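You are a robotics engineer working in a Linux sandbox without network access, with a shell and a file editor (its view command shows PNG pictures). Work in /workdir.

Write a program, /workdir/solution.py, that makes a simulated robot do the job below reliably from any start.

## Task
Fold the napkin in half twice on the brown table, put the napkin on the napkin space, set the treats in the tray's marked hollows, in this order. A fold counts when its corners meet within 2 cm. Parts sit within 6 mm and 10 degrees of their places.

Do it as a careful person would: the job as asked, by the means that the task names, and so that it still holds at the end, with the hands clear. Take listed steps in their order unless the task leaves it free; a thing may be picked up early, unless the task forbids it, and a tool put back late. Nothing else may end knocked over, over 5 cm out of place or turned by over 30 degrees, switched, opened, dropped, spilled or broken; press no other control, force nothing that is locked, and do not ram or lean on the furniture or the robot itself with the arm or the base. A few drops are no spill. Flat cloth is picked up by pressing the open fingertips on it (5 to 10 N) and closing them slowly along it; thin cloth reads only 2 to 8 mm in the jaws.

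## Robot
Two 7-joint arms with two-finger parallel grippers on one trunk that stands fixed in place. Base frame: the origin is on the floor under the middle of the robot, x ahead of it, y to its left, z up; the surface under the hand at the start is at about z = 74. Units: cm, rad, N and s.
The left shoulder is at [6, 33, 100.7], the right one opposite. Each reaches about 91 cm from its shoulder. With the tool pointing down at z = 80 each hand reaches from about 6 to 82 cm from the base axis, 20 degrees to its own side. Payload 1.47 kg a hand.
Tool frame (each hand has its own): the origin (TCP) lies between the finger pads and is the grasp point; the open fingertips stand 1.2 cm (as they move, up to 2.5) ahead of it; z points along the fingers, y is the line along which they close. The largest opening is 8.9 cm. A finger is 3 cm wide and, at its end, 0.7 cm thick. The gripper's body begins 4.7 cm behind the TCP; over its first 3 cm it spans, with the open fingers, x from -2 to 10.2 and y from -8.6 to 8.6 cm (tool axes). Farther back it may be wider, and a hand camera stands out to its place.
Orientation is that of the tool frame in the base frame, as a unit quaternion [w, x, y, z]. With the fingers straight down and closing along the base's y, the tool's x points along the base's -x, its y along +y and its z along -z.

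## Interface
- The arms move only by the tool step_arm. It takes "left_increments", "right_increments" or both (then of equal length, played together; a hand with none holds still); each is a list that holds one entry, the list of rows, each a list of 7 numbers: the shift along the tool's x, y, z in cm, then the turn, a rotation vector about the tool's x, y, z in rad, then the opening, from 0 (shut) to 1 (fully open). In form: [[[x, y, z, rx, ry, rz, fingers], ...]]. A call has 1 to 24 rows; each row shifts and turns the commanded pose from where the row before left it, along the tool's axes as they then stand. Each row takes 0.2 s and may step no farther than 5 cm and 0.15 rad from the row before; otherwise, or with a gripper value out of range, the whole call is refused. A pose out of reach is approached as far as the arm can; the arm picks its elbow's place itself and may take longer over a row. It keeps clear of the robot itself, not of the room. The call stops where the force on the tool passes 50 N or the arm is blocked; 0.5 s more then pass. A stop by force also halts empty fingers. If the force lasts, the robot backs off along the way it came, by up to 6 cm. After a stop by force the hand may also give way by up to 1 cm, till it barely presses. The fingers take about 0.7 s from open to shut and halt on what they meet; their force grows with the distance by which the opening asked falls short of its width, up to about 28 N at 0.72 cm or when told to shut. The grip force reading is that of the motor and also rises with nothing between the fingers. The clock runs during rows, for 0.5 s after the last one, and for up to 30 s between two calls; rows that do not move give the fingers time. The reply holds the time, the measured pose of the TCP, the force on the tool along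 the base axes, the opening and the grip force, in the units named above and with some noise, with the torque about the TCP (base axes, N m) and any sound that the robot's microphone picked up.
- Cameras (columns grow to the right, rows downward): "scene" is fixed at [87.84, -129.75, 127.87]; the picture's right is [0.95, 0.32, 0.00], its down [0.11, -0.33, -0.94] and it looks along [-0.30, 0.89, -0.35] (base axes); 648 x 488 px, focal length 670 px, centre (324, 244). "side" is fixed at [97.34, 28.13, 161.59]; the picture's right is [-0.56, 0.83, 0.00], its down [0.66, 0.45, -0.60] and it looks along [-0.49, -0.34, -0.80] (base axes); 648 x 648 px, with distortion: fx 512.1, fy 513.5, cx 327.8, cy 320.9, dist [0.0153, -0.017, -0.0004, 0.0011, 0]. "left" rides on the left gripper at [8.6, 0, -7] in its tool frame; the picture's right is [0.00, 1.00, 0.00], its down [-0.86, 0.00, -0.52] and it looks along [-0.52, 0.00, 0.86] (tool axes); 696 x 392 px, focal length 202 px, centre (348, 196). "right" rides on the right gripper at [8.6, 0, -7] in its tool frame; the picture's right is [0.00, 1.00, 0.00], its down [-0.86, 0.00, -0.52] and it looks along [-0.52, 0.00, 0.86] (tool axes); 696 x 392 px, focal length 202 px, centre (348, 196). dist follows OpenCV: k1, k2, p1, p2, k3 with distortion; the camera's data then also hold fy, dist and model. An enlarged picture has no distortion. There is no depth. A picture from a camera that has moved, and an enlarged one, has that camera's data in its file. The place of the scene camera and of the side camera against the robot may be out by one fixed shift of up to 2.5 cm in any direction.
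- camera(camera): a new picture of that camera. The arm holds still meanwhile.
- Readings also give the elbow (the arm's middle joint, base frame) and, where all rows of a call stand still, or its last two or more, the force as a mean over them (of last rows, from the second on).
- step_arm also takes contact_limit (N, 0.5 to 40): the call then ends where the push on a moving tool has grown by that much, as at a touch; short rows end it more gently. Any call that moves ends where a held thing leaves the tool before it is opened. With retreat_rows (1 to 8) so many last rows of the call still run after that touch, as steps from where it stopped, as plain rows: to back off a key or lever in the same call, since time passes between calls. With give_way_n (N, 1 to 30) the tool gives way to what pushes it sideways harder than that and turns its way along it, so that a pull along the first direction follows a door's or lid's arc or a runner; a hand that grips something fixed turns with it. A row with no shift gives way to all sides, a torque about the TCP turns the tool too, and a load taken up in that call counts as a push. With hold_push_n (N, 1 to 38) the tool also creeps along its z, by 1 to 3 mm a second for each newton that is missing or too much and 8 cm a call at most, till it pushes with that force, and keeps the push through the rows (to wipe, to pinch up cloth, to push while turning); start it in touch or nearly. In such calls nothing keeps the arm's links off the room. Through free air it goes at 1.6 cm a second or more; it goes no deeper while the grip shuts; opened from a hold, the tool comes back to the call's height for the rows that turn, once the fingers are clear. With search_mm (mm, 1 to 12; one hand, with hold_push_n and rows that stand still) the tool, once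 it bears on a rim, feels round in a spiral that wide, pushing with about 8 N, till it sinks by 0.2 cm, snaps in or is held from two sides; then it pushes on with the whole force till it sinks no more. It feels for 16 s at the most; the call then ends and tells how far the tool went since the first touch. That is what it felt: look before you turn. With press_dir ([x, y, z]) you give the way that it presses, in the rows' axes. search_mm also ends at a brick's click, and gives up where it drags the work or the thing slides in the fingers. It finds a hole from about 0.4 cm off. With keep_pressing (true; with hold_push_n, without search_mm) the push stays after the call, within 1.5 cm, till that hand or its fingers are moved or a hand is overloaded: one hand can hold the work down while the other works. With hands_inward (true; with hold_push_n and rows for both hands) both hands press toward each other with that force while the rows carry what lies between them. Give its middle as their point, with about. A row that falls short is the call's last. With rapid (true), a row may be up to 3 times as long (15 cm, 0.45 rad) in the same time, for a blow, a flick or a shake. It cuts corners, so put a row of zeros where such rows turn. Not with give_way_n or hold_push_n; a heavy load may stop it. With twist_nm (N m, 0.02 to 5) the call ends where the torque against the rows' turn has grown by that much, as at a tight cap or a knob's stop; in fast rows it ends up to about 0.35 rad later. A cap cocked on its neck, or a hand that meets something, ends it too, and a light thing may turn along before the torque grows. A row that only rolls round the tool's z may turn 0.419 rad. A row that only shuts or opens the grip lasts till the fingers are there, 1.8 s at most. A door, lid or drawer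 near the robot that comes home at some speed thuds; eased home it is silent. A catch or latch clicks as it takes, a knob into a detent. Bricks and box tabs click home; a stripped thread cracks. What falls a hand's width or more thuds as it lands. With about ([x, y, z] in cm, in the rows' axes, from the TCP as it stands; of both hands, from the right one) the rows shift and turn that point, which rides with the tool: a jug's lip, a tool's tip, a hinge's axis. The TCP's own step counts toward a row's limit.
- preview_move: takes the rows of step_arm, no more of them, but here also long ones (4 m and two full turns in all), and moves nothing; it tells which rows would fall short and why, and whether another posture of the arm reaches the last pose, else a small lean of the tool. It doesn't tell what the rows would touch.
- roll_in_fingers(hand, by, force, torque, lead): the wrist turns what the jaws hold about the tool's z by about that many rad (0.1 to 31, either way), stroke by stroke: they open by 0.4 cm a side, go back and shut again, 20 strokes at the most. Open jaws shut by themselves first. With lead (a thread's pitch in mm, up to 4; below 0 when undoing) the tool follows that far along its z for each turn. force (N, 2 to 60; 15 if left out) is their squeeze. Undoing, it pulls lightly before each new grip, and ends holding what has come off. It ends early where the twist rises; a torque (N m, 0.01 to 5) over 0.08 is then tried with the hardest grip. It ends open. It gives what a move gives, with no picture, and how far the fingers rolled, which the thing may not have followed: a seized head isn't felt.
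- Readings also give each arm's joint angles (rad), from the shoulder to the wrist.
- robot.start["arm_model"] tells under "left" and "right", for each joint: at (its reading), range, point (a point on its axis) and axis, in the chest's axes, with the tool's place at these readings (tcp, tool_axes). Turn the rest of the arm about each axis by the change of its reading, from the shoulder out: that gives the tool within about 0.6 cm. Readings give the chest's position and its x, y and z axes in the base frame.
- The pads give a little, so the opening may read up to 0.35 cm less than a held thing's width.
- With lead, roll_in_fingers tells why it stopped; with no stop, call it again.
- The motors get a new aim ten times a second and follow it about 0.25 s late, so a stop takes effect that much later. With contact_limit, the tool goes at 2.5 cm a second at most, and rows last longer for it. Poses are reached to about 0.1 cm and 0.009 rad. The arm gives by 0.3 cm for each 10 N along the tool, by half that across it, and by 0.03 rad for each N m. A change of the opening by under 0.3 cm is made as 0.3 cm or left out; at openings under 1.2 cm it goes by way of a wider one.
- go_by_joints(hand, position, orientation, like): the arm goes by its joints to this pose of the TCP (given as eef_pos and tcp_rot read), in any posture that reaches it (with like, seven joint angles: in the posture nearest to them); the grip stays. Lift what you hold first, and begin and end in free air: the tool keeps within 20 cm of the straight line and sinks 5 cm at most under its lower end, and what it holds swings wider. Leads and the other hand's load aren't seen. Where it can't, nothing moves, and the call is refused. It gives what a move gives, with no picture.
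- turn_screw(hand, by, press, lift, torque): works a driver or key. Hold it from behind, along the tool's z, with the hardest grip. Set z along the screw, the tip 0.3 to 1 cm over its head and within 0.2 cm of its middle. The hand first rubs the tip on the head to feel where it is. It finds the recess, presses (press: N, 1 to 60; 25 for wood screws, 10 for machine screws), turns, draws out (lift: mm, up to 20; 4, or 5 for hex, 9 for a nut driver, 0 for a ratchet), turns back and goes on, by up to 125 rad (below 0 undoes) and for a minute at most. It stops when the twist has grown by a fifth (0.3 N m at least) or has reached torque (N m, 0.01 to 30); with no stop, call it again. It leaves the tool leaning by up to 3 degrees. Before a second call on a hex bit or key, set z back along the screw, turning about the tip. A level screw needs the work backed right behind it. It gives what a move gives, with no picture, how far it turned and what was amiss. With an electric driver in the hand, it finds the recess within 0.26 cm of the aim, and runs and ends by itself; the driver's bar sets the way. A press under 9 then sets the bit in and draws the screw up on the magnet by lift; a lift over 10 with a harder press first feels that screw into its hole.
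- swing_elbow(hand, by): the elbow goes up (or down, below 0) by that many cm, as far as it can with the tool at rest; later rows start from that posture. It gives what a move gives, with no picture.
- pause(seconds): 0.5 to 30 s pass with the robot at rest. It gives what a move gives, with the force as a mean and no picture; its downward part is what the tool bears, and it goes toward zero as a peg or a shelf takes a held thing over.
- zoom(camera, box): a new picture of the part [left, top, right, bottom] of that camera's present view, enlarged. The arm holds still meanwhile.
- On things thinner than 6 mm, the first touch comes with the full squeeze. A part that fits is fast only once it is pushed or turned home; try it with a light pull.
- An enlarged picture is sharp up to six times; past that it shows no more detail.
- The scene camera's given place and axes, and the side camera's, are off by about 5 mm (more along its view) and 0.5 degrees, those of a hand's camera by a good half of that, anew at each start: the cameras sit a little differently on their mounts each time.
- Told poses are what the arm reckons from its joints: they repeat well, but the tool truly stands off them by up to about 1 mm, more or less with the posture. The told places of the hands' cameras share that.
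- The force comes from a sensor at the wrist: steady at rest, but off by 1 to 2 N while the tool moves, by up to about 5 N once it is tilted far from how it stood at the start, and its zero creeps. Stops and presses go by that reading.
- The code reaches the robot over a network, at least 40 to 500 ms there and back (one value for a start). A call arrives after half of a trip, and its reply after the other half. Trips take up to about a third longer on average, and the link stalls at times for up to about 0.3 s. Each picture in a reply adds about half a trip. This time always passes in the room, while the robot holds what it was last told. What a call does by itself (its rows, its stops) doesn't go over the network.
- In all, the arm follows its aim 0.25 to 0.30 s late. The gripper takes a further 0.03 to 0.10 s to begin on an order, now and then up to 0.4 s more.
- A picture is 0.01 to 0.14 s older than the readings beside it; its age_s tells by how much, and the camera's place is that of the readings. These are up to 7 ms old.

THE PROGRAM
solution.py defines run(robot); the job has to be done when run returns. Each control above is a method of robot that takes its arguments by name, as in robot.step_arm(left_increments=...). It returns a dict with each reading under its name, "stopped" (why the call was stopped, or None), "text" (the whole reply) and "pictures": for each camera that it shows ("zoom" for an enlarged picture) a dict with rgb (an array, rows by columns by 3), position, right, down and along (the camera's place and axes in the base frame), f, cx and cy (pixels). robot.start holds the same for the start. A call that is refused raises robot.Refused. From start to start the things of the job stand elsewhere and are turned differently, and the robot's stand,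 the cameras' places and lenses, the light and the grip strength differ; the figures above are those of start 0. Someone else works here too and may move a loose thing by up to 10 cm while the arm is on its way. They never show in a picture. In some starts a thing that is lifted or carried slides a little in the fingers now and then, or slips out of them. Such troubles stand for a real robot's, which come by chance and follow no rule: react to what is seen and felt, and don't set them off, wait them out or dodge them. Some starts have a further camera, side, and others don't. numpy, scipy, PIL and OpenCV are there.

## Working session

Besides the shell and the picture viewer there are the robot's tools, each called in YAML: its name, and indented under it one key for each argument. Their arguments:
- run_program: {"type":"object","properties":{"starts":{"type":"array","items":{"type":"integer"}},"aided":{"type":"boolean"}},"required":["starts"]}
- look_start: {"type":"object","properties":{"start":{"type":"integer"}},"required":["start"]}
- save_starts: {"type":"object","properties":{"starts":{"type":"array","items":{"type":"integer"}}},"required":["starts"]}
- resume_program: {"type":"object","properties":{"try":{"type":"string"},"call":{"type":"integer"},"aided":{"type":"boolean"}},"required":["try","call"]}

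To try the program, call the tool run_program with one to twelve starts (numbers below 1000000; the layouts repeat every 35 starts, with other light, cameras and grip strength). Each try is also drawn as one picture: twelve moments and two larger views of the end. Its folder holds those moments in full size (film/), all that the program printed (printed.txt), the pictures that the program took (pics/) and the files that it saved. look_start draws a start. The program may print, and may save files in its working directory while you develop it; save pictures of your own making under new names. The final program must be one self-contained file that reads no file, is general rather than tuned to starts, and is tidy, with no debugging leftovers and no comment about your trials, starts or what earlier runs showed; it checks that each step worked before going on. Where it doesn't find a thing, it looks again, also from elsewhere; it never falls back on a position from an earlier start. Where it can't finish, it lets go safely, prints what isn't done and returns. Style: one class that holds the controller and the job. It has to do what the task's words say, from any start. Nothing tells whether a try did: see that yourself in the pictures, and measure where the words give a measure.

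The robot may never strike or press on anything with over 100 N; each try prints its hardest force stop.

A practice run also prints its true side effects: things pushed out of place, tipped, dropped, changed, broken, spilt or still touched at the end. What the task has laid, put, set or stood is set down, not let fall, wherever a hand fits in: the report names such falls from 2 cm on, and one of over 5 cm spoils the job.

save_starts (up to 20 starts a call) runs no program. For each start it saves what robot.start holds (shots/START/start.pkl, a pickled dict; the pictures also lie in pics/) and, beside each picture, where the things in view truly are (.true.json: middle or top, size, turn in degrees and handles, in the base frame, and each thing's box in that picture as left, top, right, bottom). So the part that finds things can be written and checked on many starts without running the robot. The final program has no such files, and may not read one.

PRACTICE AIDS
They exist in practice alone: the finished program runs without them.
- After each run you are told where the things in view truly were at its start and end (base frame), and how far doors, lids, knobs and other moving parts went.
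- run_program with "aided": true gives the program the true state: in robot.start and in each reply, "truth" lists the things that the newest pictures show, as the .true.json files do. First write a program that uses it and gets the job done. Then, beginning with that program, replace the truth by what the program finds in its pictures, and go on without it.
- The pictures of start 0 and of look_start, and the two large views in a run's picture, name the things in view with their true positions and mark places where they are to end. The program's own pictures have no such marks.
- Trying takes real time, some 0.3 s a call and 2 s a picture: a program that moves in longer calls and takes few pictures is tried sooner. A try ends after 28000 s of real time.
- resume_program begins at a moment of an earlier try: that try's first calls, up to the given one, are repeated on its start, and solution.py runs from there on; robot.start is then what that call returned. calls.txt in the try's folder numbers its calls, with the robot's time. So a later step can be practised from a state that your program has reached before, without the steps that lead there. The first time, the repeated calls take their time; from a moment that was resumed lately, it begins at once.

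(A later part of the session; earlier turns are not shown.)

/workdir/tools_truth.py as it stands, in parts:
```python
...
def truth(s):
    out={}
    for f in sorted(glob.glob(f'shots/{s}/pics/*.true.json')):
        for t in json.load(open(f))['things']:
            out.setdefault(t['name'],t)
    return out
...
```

View /workdir/v/m.png

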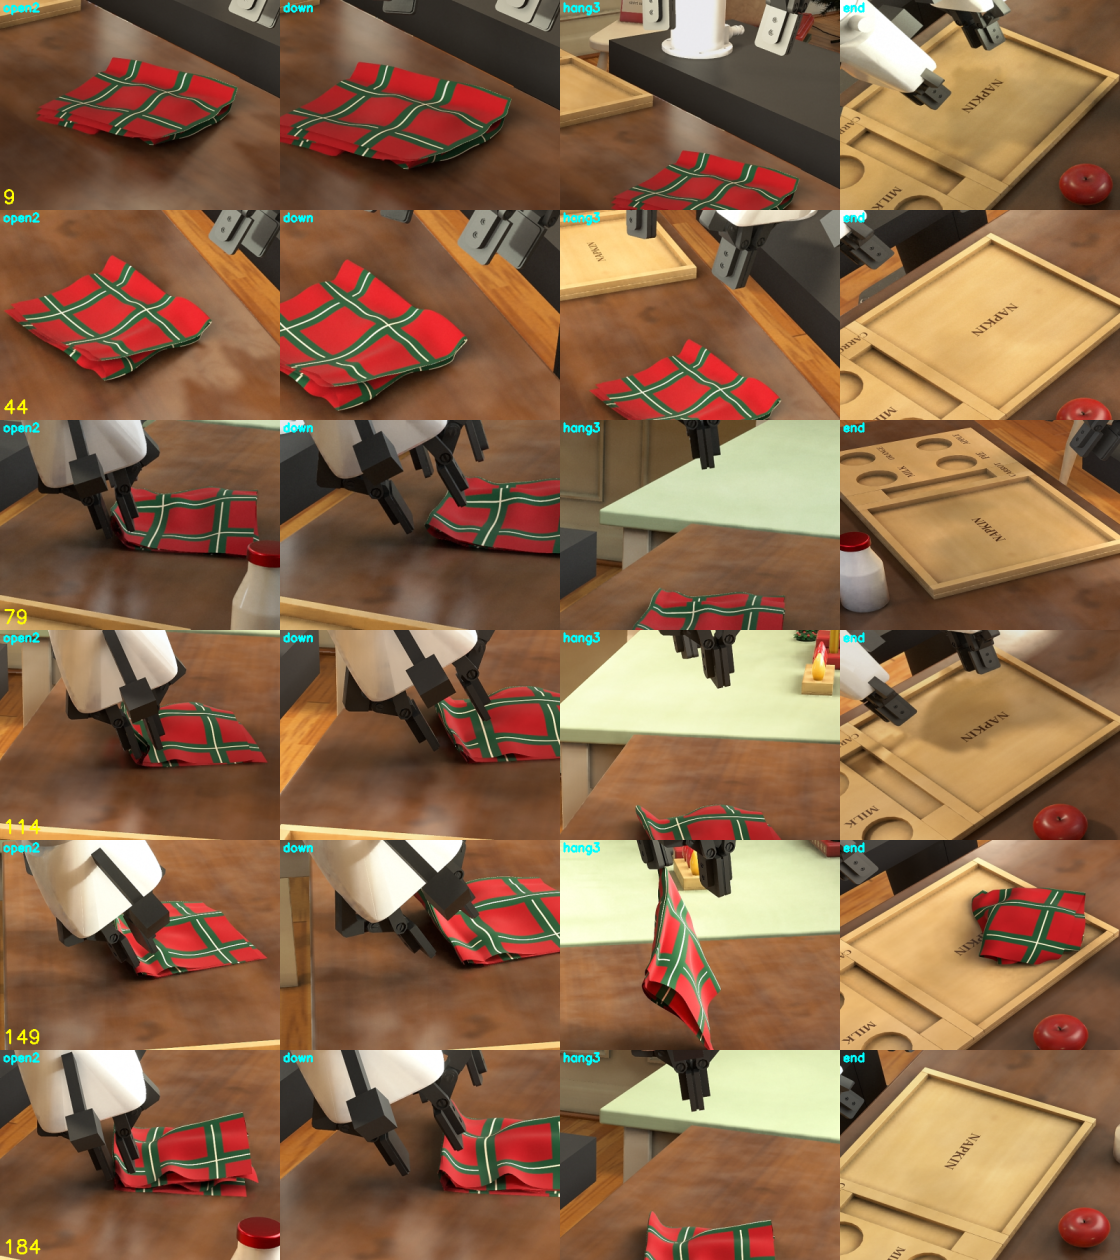

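```bash
cd /workdir && ls && cat dev.py && cat kin.py
```

```text
__pycache__
ana.py
counter.txt
dev.py
kin.py
mont.py
pics
runs
shots
solution.py
start0
tools_truth.py
v
import time, pickle, json
def log(*a):
    with open('log.txt','a') as f: print(*a,file=f)
import numpy as np, cv2
from scipy.spatial.transform import Rotation as Rot
DOWN=np.diag([-1.,1,-1])
def rot(yaw=0,pitch=0):
    return Rot.from_euler('z',yaw,degrees=True).as_matrix()@DOWN@Rot.from_euler('y',pitch,degrees=True).as_matrix()
class Dev:
    def __init__(s,robot):
        s.r=robot; s.last=robot.start; s.n=0
        s.grip={h:min(1,s.last[h+'_grip_width']/8.89) for h in('left','right')}
    def pose(s,h):
        q=s.last[h+'_tcp_rot']
        return np.array(s.last[h+'_eef_pos'],float),Rot.from_quat([*q[1:],q[0]]).as_matrix()
    def call(s,name,**k):
        t=time.time(); r=getattr(s.r,name)(**k)
        if 'left_eef_pos' in r: s.last=r
        s.dt=time.time()-t
        if r.get('stopped'): log('STOPPED',name,r['stopped'],r['text'][:300].replace('\n',' | '))
        return r
    def show(s,tag,hands=('left','right')):
        r=s.last
        log(tag,'t=%.1f'%r['time_s'],'dt=%.1f'%s.dt,r['stopped'],list(r.get('pictures',{})),*[f"\n   {h} {r[h+'_eef_pos']} F{r[h+'_ft_force']} w{r[h+'_grip_width']} gf{r[h+'_finger_force']} q{np.round(r[h+'_joint angles'],2).tolist()}" for h in hands])
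    def nap(s):
        for t in (s.last.get('truth') or {}).get('things',[]) if isinstance(s.last.get('truth'),dict) else (s.last.get('truth') or []):
            if t['name']=='napkin': return t
    def path(s,paths,step=4.,turn=.13,**k):
        # paths: hand -> list of (p,R,g); equal lengths
        rows={h:[] for h in paths}; cur={h:(*s.pose(h),s.grip[h]) for h in paths}
        for i in range(len(next(iter(paths.values())))):
            n=1
            for h in paths:
                p,R,g=paths[h][i]; p0,R0,g0=cur[h]
                n=max(n,int(np.ceil(np.linalg.norm(p-p0)/step)),int(np.ceil(Rot.from_matrix(R0.T@R).magnitude()/turn)))
            for h in paths:
                p,R,g=paths[h][i]; p0,R0,g0=cur[h]; g=g0 if g is None else g
                rv=Rot.from_matrix(R0.T@R).as_rotvec()/n; Rc=R0
                for j in range(n):
                    rows[h].append([*map(float,Rc.T@(np.array(p)-p0)/n),*map(float,rv),float(g)]); Rc=Rc@Rot.from_rotvec(rv).as_matrix()
                cur[h]=(np.array(p,float),R,g); s.grip[h]=g
        N=len(next(iter(rows.values())))
        for a in range(0,N,24):
            r=s.call('step_arm',**{h+'_increments':[rows[h][a:a+24]] for h in rows},**k)
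            if r['stopped']: break
        for h in paths:
            err=np.linalg.norm(s.pose(h)[0]-cur[h][0]); ang=Rot.from_matrix(s.pose(h)[1].T@cur[h][1]).magnitude()
            if err>.6 or ang>.05: log('SHORT',h,round(err,1),round(ang,2),N,r['text'][:260].replace('\n',' | '))
        return r
    def go(s,h,p,R=None,g=None,**k):
        return s.path({h:[(np.array(p,float),s.pose(h)[1] if R is None else R,g)]},**k)
    def save(s,name,pic):
        pickle.dump(pic,open(name+'.pkl','wb'))
    def start_no(s):
        import os,re
        return int(re.search(r'start(\d+)',os.getcwd()).group(1))
    def arms(s):
        from kin import Arm
        m=s.r.start.get('arm_model') or pickle.load(open('/workdir/shots/9/start.pkl','rb'))['arm_model']
        return {h:Arm(m[h],np.array(s.r.start['chest position'])) for h in('left','right')}
    def joints(s,h,p,R):
        q,e=s.arms()[h].ik(np.array(p,float),R,[0,0,0,2,0,1,0],rest=np.array([0,0,0,2,0,1,0.]))
        x=Rot.from_matrix(R).as_quat()
        return s.call('go_by_joints',hand=h,position=[float(v) for v in p],orientation=[float(v) for v in (x[3],*x[:3])],like=q.tolist())
    def snap(s,tag,c,rad=24,cam='scene'):
        P=s.cams[cam]; H,W=P['rgb'].shape[:2]
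        v=np.array(c,float)-P['position']; z=v@P['along']; u=P['cx']+P['f']*(v@P['right'])/z; w=P['cy']+P['f']*(v@P['down'])/z
        a=P['f']*rad/z; b=a*.75
        r=s.r.zoom(camera=cam,box=[int(max(0,u-a)),int(max(0,w-b)),int(min(W,u+a)),int(min(H,w+b))])
        im=cv2.resize(r['pictures']['zoom']['rgb'][...,::-1],(400,300),interpolation=cv2.INTER_AREA)
        cv2.putText(im,tag,(4,16),0,.55,(255,255,0),2); s.sheet.append(im)
        ims=s.sheet+[im*0]*(-len(s.sheet)%4)
        cv2.imwrite('sheet.png',np.vstack([np.hstack(ims[i:i+4]) for i in range(0,len(ims),4)]))
        n=[t for t in r.get('truth',[]) if t['name']=='napkin']
        if n:
            c=np.array(n[0]['own_corners']); s.oc=c; s.ctr=n[0]['centre']
            log(tag,'t=%.1f'%s.last['time_s'],'real %.0f'%(time.time()-s.t0),c.tolist(),'top',n[0]['top_z'],'open',n[0]['lies_open'],'ctr',n[0]['centre'])
    def setup(s):
        s.cams=pickle.load(open(s.r.start['pictures'],'rb')) if 0 else s.r.start['pictures']; s.sheet=[]; s.t0=time.time()
        if 'scene' not in s.cams: s.cams={'scene':s.r.camera(camera='scene')['pictures']['scene']}
    def pinch(s,hands,push=7,n=8):
        k={h+'_increments':[[[0,0,0,0,0,0,s.grip[h]]]*3+[[0,0,0,0,0,0,float(g)] for g in np.linspace(s.grip[h],0,n+1)[1:]]+[[0]*7]*2] for h in hands}
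        s.call('step_arm',hold_push_n=push,**k)
        for h in hands: s.grip[h]=0
        s.show('pinch',hands)

    def pinch2(s,spec,push=7,n=8,stay=1.):
        # spec: hand -> (G, dvec, w, R): inner finger at G, stays there
        s.path({h:[(np.r_[(G-dv*w/2)[:2],82],R,w/8.89),(np.r_[(G-dv*w/2)[:2],77.1],R,None)] for h,(G,dv,w,R) in spec.items()})
        k={}
        for h,(G,dv,w,R) in spec.items():
            sh=R.T@dv*w/2/n*stay
            k[h+'_increments']=[[[0,0,0,0,0,0,s.grip[h]]]*4+[[*map(float,sh),0,0,0,float(g)] for g in np.linspace(s.grip[h],0,n+1)[1:]]+[[0]*7]*2]
            s.grip[h]=0
        s.call('step_arm',hold_push_n=push,**k); s.show('pinch',list(spec))
        return [s.last[h+'_grip_width'] for h in spec]
def facing(dv,xdir):
    y=np.array(dv,float); z=np.array([0,0,-1.]); x=np.cross(y,z)
    if x@xdir<0: x,y=-x,-y
    return np.stack([x,y,z],1)
def unit(v):
    v=np.array(v,float); v[2]=0; return v/np.linalg.norm(v)
UP=np.array([0,0,1.])
def arc(p0,p1,R,H,tilt,n=14,zend=.5,z0=74.05):
    e=unit(p1-p0); ax=np.cross(UP,e); out=[]
    for t in np.linspace(0,np.pi,n+1)[1:]:
        f=.25*(1-np.cos(t))+.5*t/np.pi
        p=p0+(p1-p0)*f; p[2]=z0+zend*f+H*np.sin(t)
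        Ri=Rot.from_rotvec(ax*np.radians(tilt)*min(1,1.3*f)).as_matrix()@R
        out.append((p-2.5*Ri[:,2],Ri,None))
    return out
def handsnap(s,tag,h,box=(228,130,468,310)):
    r=s.r.zoom(camera=h,box=list(box))
    im=cv2.resize(r['pictures']['zoom']['rgb'][...,::-1],(400,300),interpolation=cv2.INTER_AREA)
    cv2.putText(im,tag,(4,16),0,.55,(255,255,0),2); s.sheet.append(im)
    ims=s.sheet+[im*0]*(-len(s.sheet)%4)
    cv2.imwrite('sheet.png',np.vstack([np.hstack(ims[i:i+4]) for i in range(0,len(ims),4)]))
Dev.handsnap=handsnap
def lay(tip0,end,e,R,Lh,tilt=0,extra=2.,zend=74.7,n=8):
    # tip0: present tip; end: final tip xy; e: laying direction
    ax=np.cross(UP,e); a=np.r_[end[:2],74]-e*(Lh+extra+2)
    pts=[(np.r_[tip0[:2],74+Lh+3],0),(a+UP*(Lh+2.5),0),(a+e*2+UP*(Lh-.3),0)]
    for f in np.linspace(0,1,n+1)[1:]:
        pts.append((a+e*(2+(Lh+extra)*(1-(1-f)**1.4))+UP*((Lh-.3)*(1-f)+(zend-74)*f),f))
    out=[]
    for p,f in pts:
        Ri=Rot.from_rotvec(ax*np.radians(tilt)*f).as_matrix()@R
        out.append((p-2.5*Ri[:,2],Ri,None))
    return out
def gaps(c,pairs): return [np.round(c[a]-c[b],1).tolist() for a,b in pairs]
def dirv(a): return np.array([np.cos(np.radians(a)),np.sin(np.radians(a)),0])
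def pair(M,phi,half,tau,inward=False,pitch=0,e=None):
    # tip poses of both hands on a crease with middle M, direction phi (right->left)
    u=dirv(phi); n=np.cross(UP,u); out={}
    for h,s in(('left',1),('right',-1)):
        R=facing(n,u*(s if not(inward and h=='right') else -s))
        R=Rot.from_rotvec(n*np.radians(tau)*s).as_matrix()@R
        p=np.array(M,float)+u*s*half
        out[h]=(p-2.5*R[:,2]+UP*1.5*np.sin(np.radians(tau)),R,None)
    return out
def laypts(end,e,Lh,extra=2.,zend=74.7,n=8):
    a=np.r_[end[:2],74]-e*(Lh+extra+2)
    pts=[a+UP*(Lh+2.5),a+e*2+UP*(Lh-.3)]
    for f in np.linspace(0,1,n+1)[1:]:
        pts.append(a+e*(2+(Lh+extra)*(1-(1-f)**1.4))+UP*((Lh-.3)*(1-f)+(zend-74)*f))
    return pts
def both(s,L,g=None,**k):
    return s.path({h:[(x[h][0],x[h][1],g if x[h][2] is None else x[h][2]) for x in L] for h in L[0]},**k)
def press(s,hands,w,push=7,n=8,to=0,pre=4):
    k={h+'_increments':[[[0,0,0,0,0,0,s.grip[h]]]*pre+[[0,0,0,0,0,0,float(g)] for g in np.linspace(s.grip[h],to/8.89,n+1)[1:]]+[[0,0,0,0,0,0,to/8.89]]*2] for h in hands}
    for h in hands: s.grip[h]=to/8.89
    s.call('step_arm',hold_push_n=push,**k); s.show('pinch',hands)
    return [s.last[h+'_grip_width'] for h in hands]
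Dev.both=both; Dev.press=press
def withg(x,g): return {h:(v[0],v[1],g) for h,v in x.items()}
def at(M,z): return np.r_[np.array(M)[:2],z]
def spread(c): return round(max(np.linalg.norm(a-b) for a in c for b in c),1)
def ext(w): return np.interp(w,[0,3,4.5,6,7,8,8.9],[2.5,2.47,2.36,2.15,1.9,1.6,1.2])
def variant(V):
    import os,fcntl
    with open('/workdir/counter.txt','r+') as f:
        fcntl.flock(f,fcntl.LOCK_EX); n=int(f.read() or 0); f.seek(0); f.write(str(n+1)); f.truncate()
    return V[n%len(V)]
def tilted(p,e,tilt,xdir,w=0,roll=0):
    # tool leaning toward +e by tilt; p = inner face edge of the outer finger's tip
    R=facing(e,xdir); R=Rot.from_rotvec(np.cross(UP,e)*np.radians(tilt)).as_matrix()@R
    y=R[:,1]*np.sign(R[:,1]@e)
    return (np.array(p,float)-y*w/2-R[:,2]*ext(w),R,w/8.89)

def pairt(M,phi,half,tau,inward,e,tilt,g=None):
    u=dirv(phi); n=np.cross(UP,u); out={}; T=Rot.from_rotvec(np.cross(UP,e)*np.radians(tilt)).as_matrix()
    for h,s in(('left',1),('right',-1)):
        R=facing(n,u*(s if not(inward and h=='right') else -s))
        R=T@Rot.from_rotvec(n*np.radians(tau)*s).as_matrix()@R
        out[h]=(np.array(M,float)+u*s*half-2.5*R[:,2]+UP*1.5*np.sin(np.radians(tau)),R,g)
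    return out
def release(F,p,e,tilt):
    if tilt<1: return [F(p,0,g) for g in(.15,.3,.45,.45)]+[F(p+e*2+UP*1.5,0,None),F(p+e*3+UP*12,0,None)]
    b=e*np.sin(np.radians(tilt))+UP*np.cos(np.radians(tilt))
    return [F(p,tilt,g) for g in(.16,.2,.2)]+[F(p+b*k+e*k*.25,tilt,None) for k in(1.5,3,4.5)]+[F(p+b*4.5+e+UP*9,0,None)]
def scoop2(p,phi,half,tau,e,tilt,w):
    # p: inner face edge of the lower fingertips
    out={}
    for h,(q,R,g) in pairt(p,phi,half,tau,False,e,tilt).items():
        y=R[:,1]*np.sign(R[:,1]@e); out[h]=(q+R[:,2]*(2.5-ext(w))-y*w/2,R,w/8.89)
    return out
import numpy as np
from scipy.spatial.transform import Rotation as Rot
def rodr(a,t):
    K=np.array([[0,-a[2],a[1]],[a[2],0,-a[0]],[-a[1],a[0],0]])
    return np.eye(3)+np.sin(t)*K+(1-np.cos(t))*K@K
class Arm:
    def __init__(s,m,chest):
        s.at=np.array(m['at']); s.lim=np.array(m['range']); s.pt=np.array(m['point'])+chest
        s.ax=np.array(m['axis']); s.ax/=np.linalg.norm(s.ax,axis=1)[:,None]
        s.tcp=np.array(m['tcp'])+chest; s.R=Rot.from_matrix(np.array(m['tool_axes']).T).as_matrix()
    def fk(s,q):
        R=np.eye(3); t=np.zeros(3); P=[];A=[]
        for i in range(7):
            P.append(R@s.pt[i]+t); A.append(R@s.ax[i])
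            Ri=rodr(s.ax[i],q[i]-s.at[i]); t=t+R@(s.pt[i]-Ri@s.pt[i]); R=R@Ri
        return R@s.tcp+t,R@s.R,np.array(P),np.array(A)
    def ik(s,p,R,q0,rest=None,margin=.08,it=80):
        q=np.array(q0,float); lo=s.lim[:,0]+margin; hi=s.lim[:,1]-margin
        for k in range(it):
            pp,RR,P,A=s.fk(q)
            e=np.r_[(p-pp)/30,Rot.from_matrix(R@RR.T).as_rotvec()]
            J=np.vstack([np.cross(A,pp-P).T/30,A.T])
            Ji=J.T@np.linalg.inv(J@J.T+1e-3*np.eye(6))
            dq=Ji@e
            if rest is not None and k<it//2: dq+=(np.eye(7)-Ji@J)@(rest-q)*.3
            elif np.linalg.norm(e)<1e-3: break
            q=np.clip(q+dq*min(1,.4/(np.abs(dq).max()+1e-9)),lo,hi)
        return q,np.linalg.norm(e)
```

```bash
cd /workdir && cat runs/014_start9/solution.py && cat ana.py && cat mont.py && cat tools_truth.py && ls runs | tail -20 && ls shots/0 shots/0/pics
```

```text
import sys; sys.path.insert(0,'/workdir')
from dev import *
# iron, extra, w2, half, tau, final mode
V=[(0,8,7,6.2,8,'in'),(1,8,7,6.2,8,'flip'),(0,4,7,6.2,8,'tilt'),(1,4,7,6.2,8,'in'),(0,8,6.3,6.2,8,'flip'),(0,8,7,6.5,5,'tilt')]
H=('left','right')
def run(robot):
    d=Dev(robot); d.setup(); v=V[(d.start_no()-9)//35]; iron,ex,w2,half,tau,mode=v; w=4.5
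    c=np.array(d.nap()['own_corners']); M=c.mean(0); C=M+[0,0,5]
    u=c[0]+c[3]-c[1]-c[2]; phi=np.degrees(np.arctan2(u[1],u[0]))
    P=pair(at(M,92),phi,14,0,True)
    for h in H: d.joints(h,*P[h][:2])
    d.both([pair(at(M,z),phi,14,0,True) for z in(79,74.6)],w/8.89)
    ws=d.press(H,w); Lh=16-w/2; p1=20; e=dirv(p1+90); pts=laypts(M+e*5.5+[3,-2,0],e,Lh)
    L=[pair(at(M,pts[0][2]),phi,14,0,True)]+[pair(at(M+(pts[0]-M)*f,pts[0][2]),phi+(p1-phi)*f,14,0,True) for f in np.linspace(0,1,9)[1:]]
    d.both(L,step=2.5); d.snap('hang',C)
    d.both([pair(p,p1,14,0,True) for p in pts[1:]],step=2.5); d.show('laid')
    E=pair(pts[-1],p1,14,0,True)
    d.both([withg(E,g) for g in(.15,.3,.45,.45)]+[pair(pts[-1]+e*2+UP*1.5,p1,14,0,True),pair(pts[-1]+e*3+UP*14,p1,14,0,True)])
    d.snap('open',C); c=d.oc
    u=c[0]+c[3]-c[1]-c[2]; p2=np.degrees(np.arctan2(u[1],u[0]))+90; M=c.mean(0)+dirv(p2)*7.7; log('M from release',M-pts[-1],p2)
    if iron:
        P=pair(M,p2,0,0); K=c.mean(0)+dirv(p2)*14.6
        def ir(s,z): return {h:(at(K+dirv(p2-90)*(s-(0 if h=='left' else 16)),z+2.5),P[h][1],None) for h in H}
        d.both([{h:(d.pose(h)[0],P[h][1],None) for h in H}],2/8.89,turn=.15)
        for s in(13.33,8,2.67):
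            d.both([ir(s,78),ir(s,74.5)]); d.press(H,2,push=10,n=1,to=2,pre=1); d.both([ir(s,78)])
        d.both([ir(2.67,88)])
    d.snap('iron',C)
    P=pair(at(M,88),p2,12,tau)
    d.both([{'left':(d.pose('left')[0]+[0,8,0],d.pose('left')[1],None),'right':(d.pose('right')[0]+[0,-16,0],d.pose('right')[1],None)}])
    d.both([P,pair(at(M,80),p2,half,tau),pair(at(M,74.8-2.5+ext(w2)),p2,half,tau)],w2/8.89,turn=.15); d.show('pre2')
    ws+=d.press(H,w2,n=10)
    e=dirv(p2+90); Lh=16-w2/2; pts=laypts(M+e*(13-w2/2),e,Lh,zend=75.5)
    pts=[p-e*(ex-2) for p in pts]+[pts[-1],pts[-1]-UP*.5]
    d.both([pair(p,p2,half,tau) for p in [at(M,pts[0][2]),pts[0]]],step=2.5); d.snap('hang2',C)
    d.both([pair(p,p2,half,tau) for p in pts[1:]],step=2.); d.snap('laid2',C,16)
    E=pair(pts[-1],p2,half,tau)
    d.both([withg(E,g) for g in(.15,.3,.45,.45)]+[pair(pts[-1]+e*2+UP*2,p2,half,tau),pair(pts[-1]+e*3+UP*12,p2,half+3,tau)])
    d.snap('open2',pts[-1]-e*4,14); c=d.oc; s2=spread(c)
    K=np.array(d.ctr)+e*7.7; u=dirv(p2); log('K from release',(K-pts[-1])@e,(K-pts[-1])@u)
    d.go('left',[45,48,100],step=5); h='right'
    def run1(L,**k): d.path({h:L},**k)
    w=4.; t=38; I=at(K+e*1.5,74.1+.7*np.sin(np.radians(t))); G=I-e*3.5
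    d.joints(h,*tilted(I+UP*14,e,t,u,w)[:2])
    run1([tilted(I+UP*z,e,t,u,w) for z in(6,0)]); run1([tilted(G,e,t,u,w)],step=.7); d.show('scoop'); d.snap('down',K,12)
    run1([tilted(G,e,t,u,x) for x in list(np.linspace(w,0,9)[1:])+[0,0]])
    ws.append(d.last['right_grip_width'])
    F=lambda p,e=e,u=u:tilted(p,e,0,u)
    run1([F(at(G-e*5,82)),F(at(G-e*7,92))],step=2.5); d.snap('hang3',at(G-e*7,86),14)
    T=np.array([40.6,-24.9,74.8]); e3=dirv(0 if mode=='flip' else 180); Lh=13.8; end=T+e3*(Lh-8.8)
    pts=[p+UP*.8 for p in laypts(end,e3,Lh,extra=1,zend=75.2)]
    tl=[0,0]+list(np.linspace(0,30 if mode=='tilt' else 0,len(pts)-1)[1:])
    G=lambda p,t=tl[-1]:tilted(p,e3,t,dirv(90))
    run1([G(at(pts[0],93),0)],step=3.5); run1([G(p,t) for p,t in zip(pts,tl)],step=2.); d.snap('laid3',T,16)
    E=G(pts[-1])
    run1([(E[0],E[1],g) for g in(.12,.2,.3,.3)]+[G(pts[-1]+e3*2+UP*2)[:2]+(None,),G(pts[-1]+e3*3+UP*12)[:2]+(None,)])
    d.snap('end',T,16); d.snap('end',T,16,'side'); c=d.oc
    print(v,ws,'fold2',s2,'end',spread(c),'real %.0f'%(time.time()-d.t0))
import sys,glob,re,numpy as np
pre=sys.argv[1]; tags=dict(t.split(':') for t in sys.argv[2].split(','))
for r in sorted(glob.glob(f'runs/{pre}_start*'),key=lambda x:int(x.split('start')[1])):
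    print(r.split('start')[1]); seen=set()
    for l in open(r+'/log.txt'):
        m=re.match(r'(\w+) t=\S+ real \d+ (\[\[.*?\]\]) top (\S+) open (\S+) ctr (\[.*\])',l)
        if not m or m[1] not in tags or m[1] in seen: continue
        seen.add(m[1]); c=np.array(eval(m[2])); a=np.radians(float(tags[m[1]])); B=np.array([[np.cos(a),np.sin(a),0],[-np.sin(a),np.cos(a),0],[0,0,1]])
        k=(c-c.mean(0))@B.T
        print('  %-7s'%m[1],' | '.join(' '.join('%5.1f'%x for x in k[:,i]) for i in range(3)),' spread %.1f'%max(np.linalg.norm(p-q) for p in c for q in c),'top',m[3],'open',m[4])
import sys,glob,cv2,numpy as np,re
pre=sys.argv[1]; sel=list(map(int,sys.argv[2].split(','))); sc=float(sys.argv[3]) if len(sys.argv)>3 else 1; per=int(sys.argv[4]) if len(sys.argv)>4 else 1
rows=[]
for r in sorted(glob.glob(f'runs/{pre}_start*'),key=lambda x:int(x.split('start')[1])):
    if len(sys.argv)>5 and r.split('start')[1] not in sys.argv[5].split(','): continue
    im=cv2.imread(r+'/sheet.png')
    if im is None: continue
    cells=[im[y:y+300,x:x+400] for y in range(0,im.shape[0],300) for x in range(0,1600,400)]
    cells=[c for c in cells if c.any()]
    row=np.hstack([cells[i] if -len(cells)<=i<len(cells) else cells[0]*0 for i in sel]); cv2.putText(row,r.split('start')[1],(4,290),0,.9,(0,255,255),2); rows.append(row)
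rows+=[rows[0]*0]*(-len(rows)%per)
M=np.vstack([np.hstack(rows[i:i+per]) for i in range(0,len(rows),per)])
cv2.imwrite('v/m.png',cv2.resize(M,None,fx=sc,fy=sc,interpolation=cv2.INTER_AREA))
import json,glob,pickle,sys
def truth(s):
    out={}
    for f in sorted(glob.glob(f'shots/{s}/pics/*.true.json')):
        for t in json.load(open(f))['things']:
            out.setdefault(t['name'],t)
    return out
if __name__=='__main__':
  for s in map(int,sys.argv[1:]):
    d=pickle.load(open(f'shots/{s}/start.pkl','rb'))
    print('==',s,list(d['pictures']),d['left_eef_pos'],d['right_eef_pos'],d['chest position'], d['left_tcp_rot'], d['right_tcp_rot'])
    for n,t in truth(s).items():
        print('  ',n,{k:v for k,v in t.items() if k not in('name','box','own_corners')})
014_start79
014_start9
015_start114
015_start149
015_start184
015_start44
015_start79
015_start9
016_start114
016_start149
016_start184
016_start44
016_start79
016_start9
017_start114
017_start149
017_start184
017_start44
017_start79
017_start9
shots/0:
pics
start.pkl

shots/0/pics:
000_left.json
000_left.png
000_left.true.json
000_right.json
000_right.png
000_right.true.json
000_scene.json
000_scene.png
000_scene.true.json
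000_side.json
000_side.png
000_side.true.json
```

View /workdir/start0/pics/000_side.png

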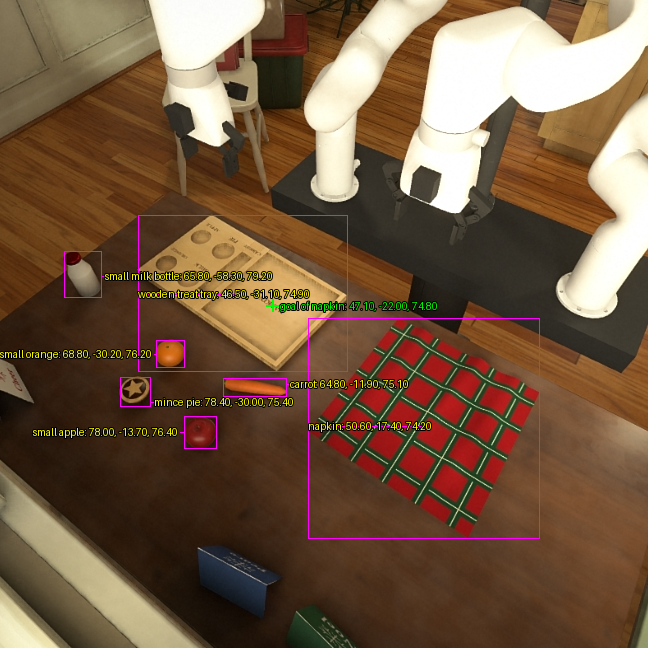

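View /workdir/start0/pics/000_scene.png

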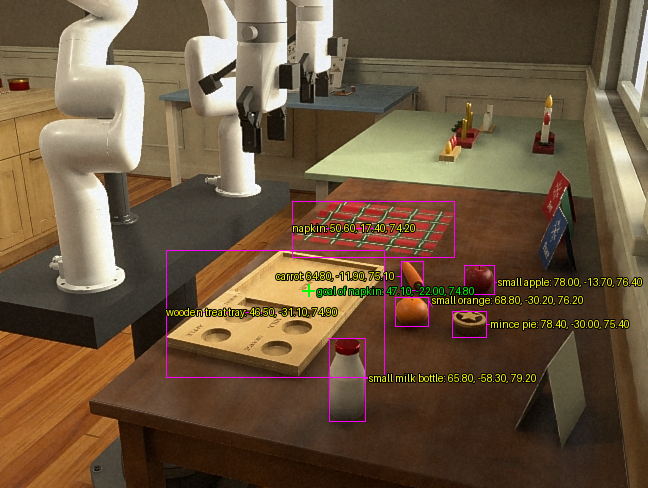

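View /workdir/v/tray.png

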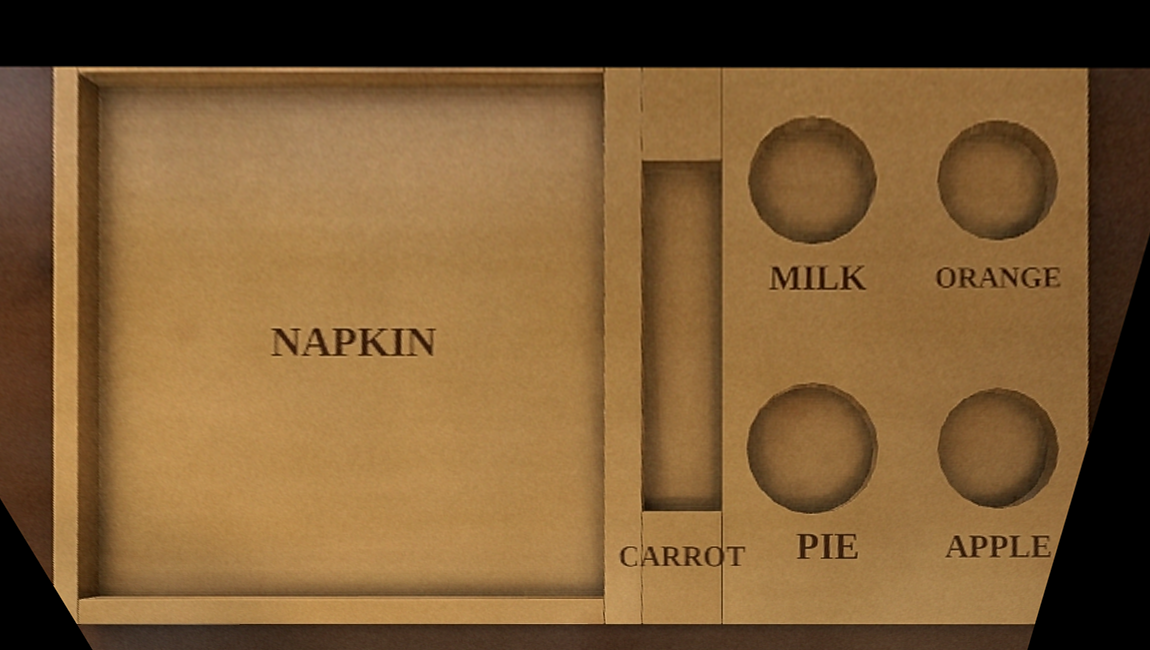

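```bash
cd /workdir && python tools_truth.py 0 6 | cut -c1-330; python - <<'E'
from tools_truth import truth
import numpy as np
for s in range(20):
    t=truth(s)
    f=lambda n:[k for k in t if n in k]
    def c(n):
        x=t[f(n)[0]]; p=x.get('centre') or x.get('middle') or x.get('top'); return '%3.0f,%3.0f'%(p[0],p[1])
    print(s,*[n+' '+c(n) for n in('table','napkin','tray','milk','pie','orange','apple','carrot') if f(n)])
E
```

```text
== 0 ['scene', 'right', 'left', 'side'] [38.72, 5.76, 106.33] [44.48, -34.42, 105.03] [-0.01, 0.01, 100.71] [0.0, 0.0, 1.0, -0.001] [0.0, -0.001, 1.0, 0.0]
   napkin {'centre': [50.6, 17.4, 74.2], 'corners': [[34.2, 2.1, 74.0], [66.2, 1.2, 74.1], [66.8, 33.1, 74.0], [34.8, 33.3, 74.0]], 'top_z': 75.2, 'lies_open': 1.0}
   brown table {'top': [66.0, -5.0, 74.0], 'size': [123.0, 68.0], 'yaw': -90.0}
   napkin space {'top': [47.1, -22.0, 74.8], 'size': [20.8, 20.8], 'yaw': -94.0}
   wooden treat tray {'centre': [46.5, -31.1, 74.9], 'size': [41.3, 23.0, 1.8], 'yaw': -94.0, 'tilt': 0, 'foot_top_z': [74.0, 75.8]}
   small milk bottle {'centre': [65.8, -58.3, 79.2], 'size': [4.8, 4.8, 10.4], 'yaw': 145.0, 'tilt': 0, 'foot_top_z': [74.0, 84.4]}
   mince pie {'centre': [78.4, -30.0, 75.4], 'size': [5.5, 5.5, 2.9], 'yaw': -69.0, 'tilt': 0, 'foot_top_z': [74.0, 76.9]}
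   small orange {'centre': [68.8, -30.2, 76.2], 'size': [5.6, 5.6, 4.4], 'yaw': 134.0, 'tilt': 0, 'foot_top_z': [74.0, 78.4]}
   small apple {'centre': [78.0, -13.7, 76.4], 'size': [5.5, 5.5, 4.8], 'yaw': -91.0, 'tilt': 0, 'foot_top_z': [74.0, 78.8]}
   carrot {'centre': [64.8, -11.9, 75.1], 'size': [2.5, 2.5, 11.6], 'yaw': 25.0, 'tilt': 89, 'foot_top_z': [73.6, 76.7]}
== 6 ['scene', 'right', 'left', 'side'] [42.71, 17.8, 99.93] [41.18, -21.14, 104.64] [0.01, 0.0, 100.7] [0.0, 0.0, 1.0, 0.0] [0.001, 0.001, 1.0, 0.0]
   napkin {'centre': [46.8, 30.6, 74.2], 'corners': [[61.3, 13.3, 74.1], [64.0, 45.1, 74.0], [32.1, 47.5, 74.0], [29.4, 16.5, 74.0]], 'top_z': 75.2, 'lies_open': 1.0}
   brown table {'top': [61.0, 5.0, 74.0], 'size': [123.0, 68.0], 'yaw': -90.0}
   napkin space {'top': [43.3, -34.4, 74.8], 'size': [20.8, 20.8], 'yaw': 94.0}
   wooden treat tray {'centre': [42.7, -25.3, 74.9], 'size': [41.3, 23.0, 1.8], 'yaw': 94.0, 'tilt': 0, 'foot_top_z': [74.0, 75.8]}
   small milk bottle {'centre': [65.0, -17.1, 79.2], 'size': [4.8, 4.8, 10.4], 'yaw': -48.0, 'tilt': 0, 'foot_top_z': [74.0, 84.4]}
   mince pie {'centre': [49.6, 4.1, 75.4], 'size': [5.5, 5.5, 2.9], 'yaw': 103.0, 'tilt': 0, 'foot_top_z': [74.0, 76.9]}
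   small orange {'centre': [67.1, -28.0, 76.2], 'size': [5.6, 5.6, 4.4], 'yaw': 45.0, 'tilt': 0, 'foot_top_z': [74.0, 78.4]}
   small apple {'centre': [72.4, -2.2, 76.4], 'size': [5.5, 5.5, 4.8], 'yaw': 96.0, 'tilt': 0, 'foot_top_z': [74.0, 78.8]}
   carrot {'centre': [65.1, 0.5, 75.1], 'size': [2.5, 2.5, 11.6], 'yaw': -9.0, 'tilt': 89, 'foot_top_z': [73.6, 76.7]}
0 table  66, -5 napkin  51, 17 tray  46,-31 milk  66,-58 pie  78,-30 orange  69,-30 apple  78,-14 carrot  65,-12
1 table  66,  0 napkin  60, 22 tray  48,-28 milk  67,-16 pie  55,  0 orange  67,-50 apple  85,-27 carrot  74, -5
2 table  61, 10 napkin  48, 33 tray  40,-21 milk  46,  5 pie  66,-12 orange  62,-43 apple  70,-29 carrot  63, -1
3 table  61,  5 napkin  45, 30 tray  42,-24 milk  69,-18 pie  60,-12 orange  70,-33 apple  73,  6 carrot  65,  2
4 table  61, -5 napkin  48, 20 tray  42,-27 milk  67,-26 pie  74,-45 orange  60,-48 apple  59,-38 carrot  69,-11
5 table  71, -5 napkin  58, 21 tray  52,-22 milk  65,-49 pie  86,-33 orange  78,-24 apple  68,-61 carrot  69,-15
6 table  61,  5 napkin  47, 31 tray  43,-25 milk  65,-17 pie  50,  4 orange  67,-28 apple  72, -2 carrot  65,  0
7 table  66, -5 napkin  56, 21 tray  45,-30 milk  66,-55 pie  64,-28 orange  66,-45 apple  81,-13 carrot  70,-16
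8 table  61, 10 napkin  53, 33 tray  42,-17 milk  74,-15 pie  63,-14 orange  75,-29 apple  76,  6 carrot  66, -1
9 table  61, -5 napkin  45, 19 tray  41,-34 milk  58,-16 pie  68,-21 orange  61,-40 apple  59,-31 carrot  69, -7
10 table  66,  5 napkin  58, 27 tray  49,-30 milk  70,-35 pie  56, -1 orange  72,-21 apple  69,-11 carrot  72,  6
11 table  66,  5 napkin  56, 30 tray  46,-27 milk  81,-19 pie  52,  0 orange  72,-28 apple  78, -7 carrot  68,  1
12 table  66, 10 napkin  49, 36 tray  44, -8 milk  81, -3 pie  79,-17 orange  62,-38 apple  67,-17 carrot  67, -2
13 table  61,  0 napkin  46, 23 tray  41,-31 milk  57,-32 pie  75,-20 orange  61,-40 apple  60,-19 carrot  60, -6
14 table  61,  0 napkin  48, 26 tray  43,-27 milk  64,-14 pie  62,-44 orange  53,-54 apple  71,-23 carrot  66, -3
15 table  56,-10 napkin  39,  7 tray  37,-46 milk  46,-19 pie  57,-33 orange  68,-50 apple  70,-35 carrot  67,-19
16 table  61,  5 napkin  45, 30 tray  43,-23 milk  76,-10 pie  64,-15 orange  67,-25 apple  75,-38 carrot  70,  2
17 table  61, -5 napkin  51, 20 tray  44,-31 milk  69,-27 pie  75,-15 orange  73,-52 apple  76, -6 carrot  62,-12
18 table  56,  5 napkin  43, 30 tray  38,-18 milk  69,-11 pie  66,-24 orange  63,-37 apple  60,-10 carrot  58,  2
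19 table  66, -5 napkin  51, 19 tray  44,-33 milk  77,-34 pie  62,-24 orange  66,-56 apple  75,-20 carrot  68, -8
```

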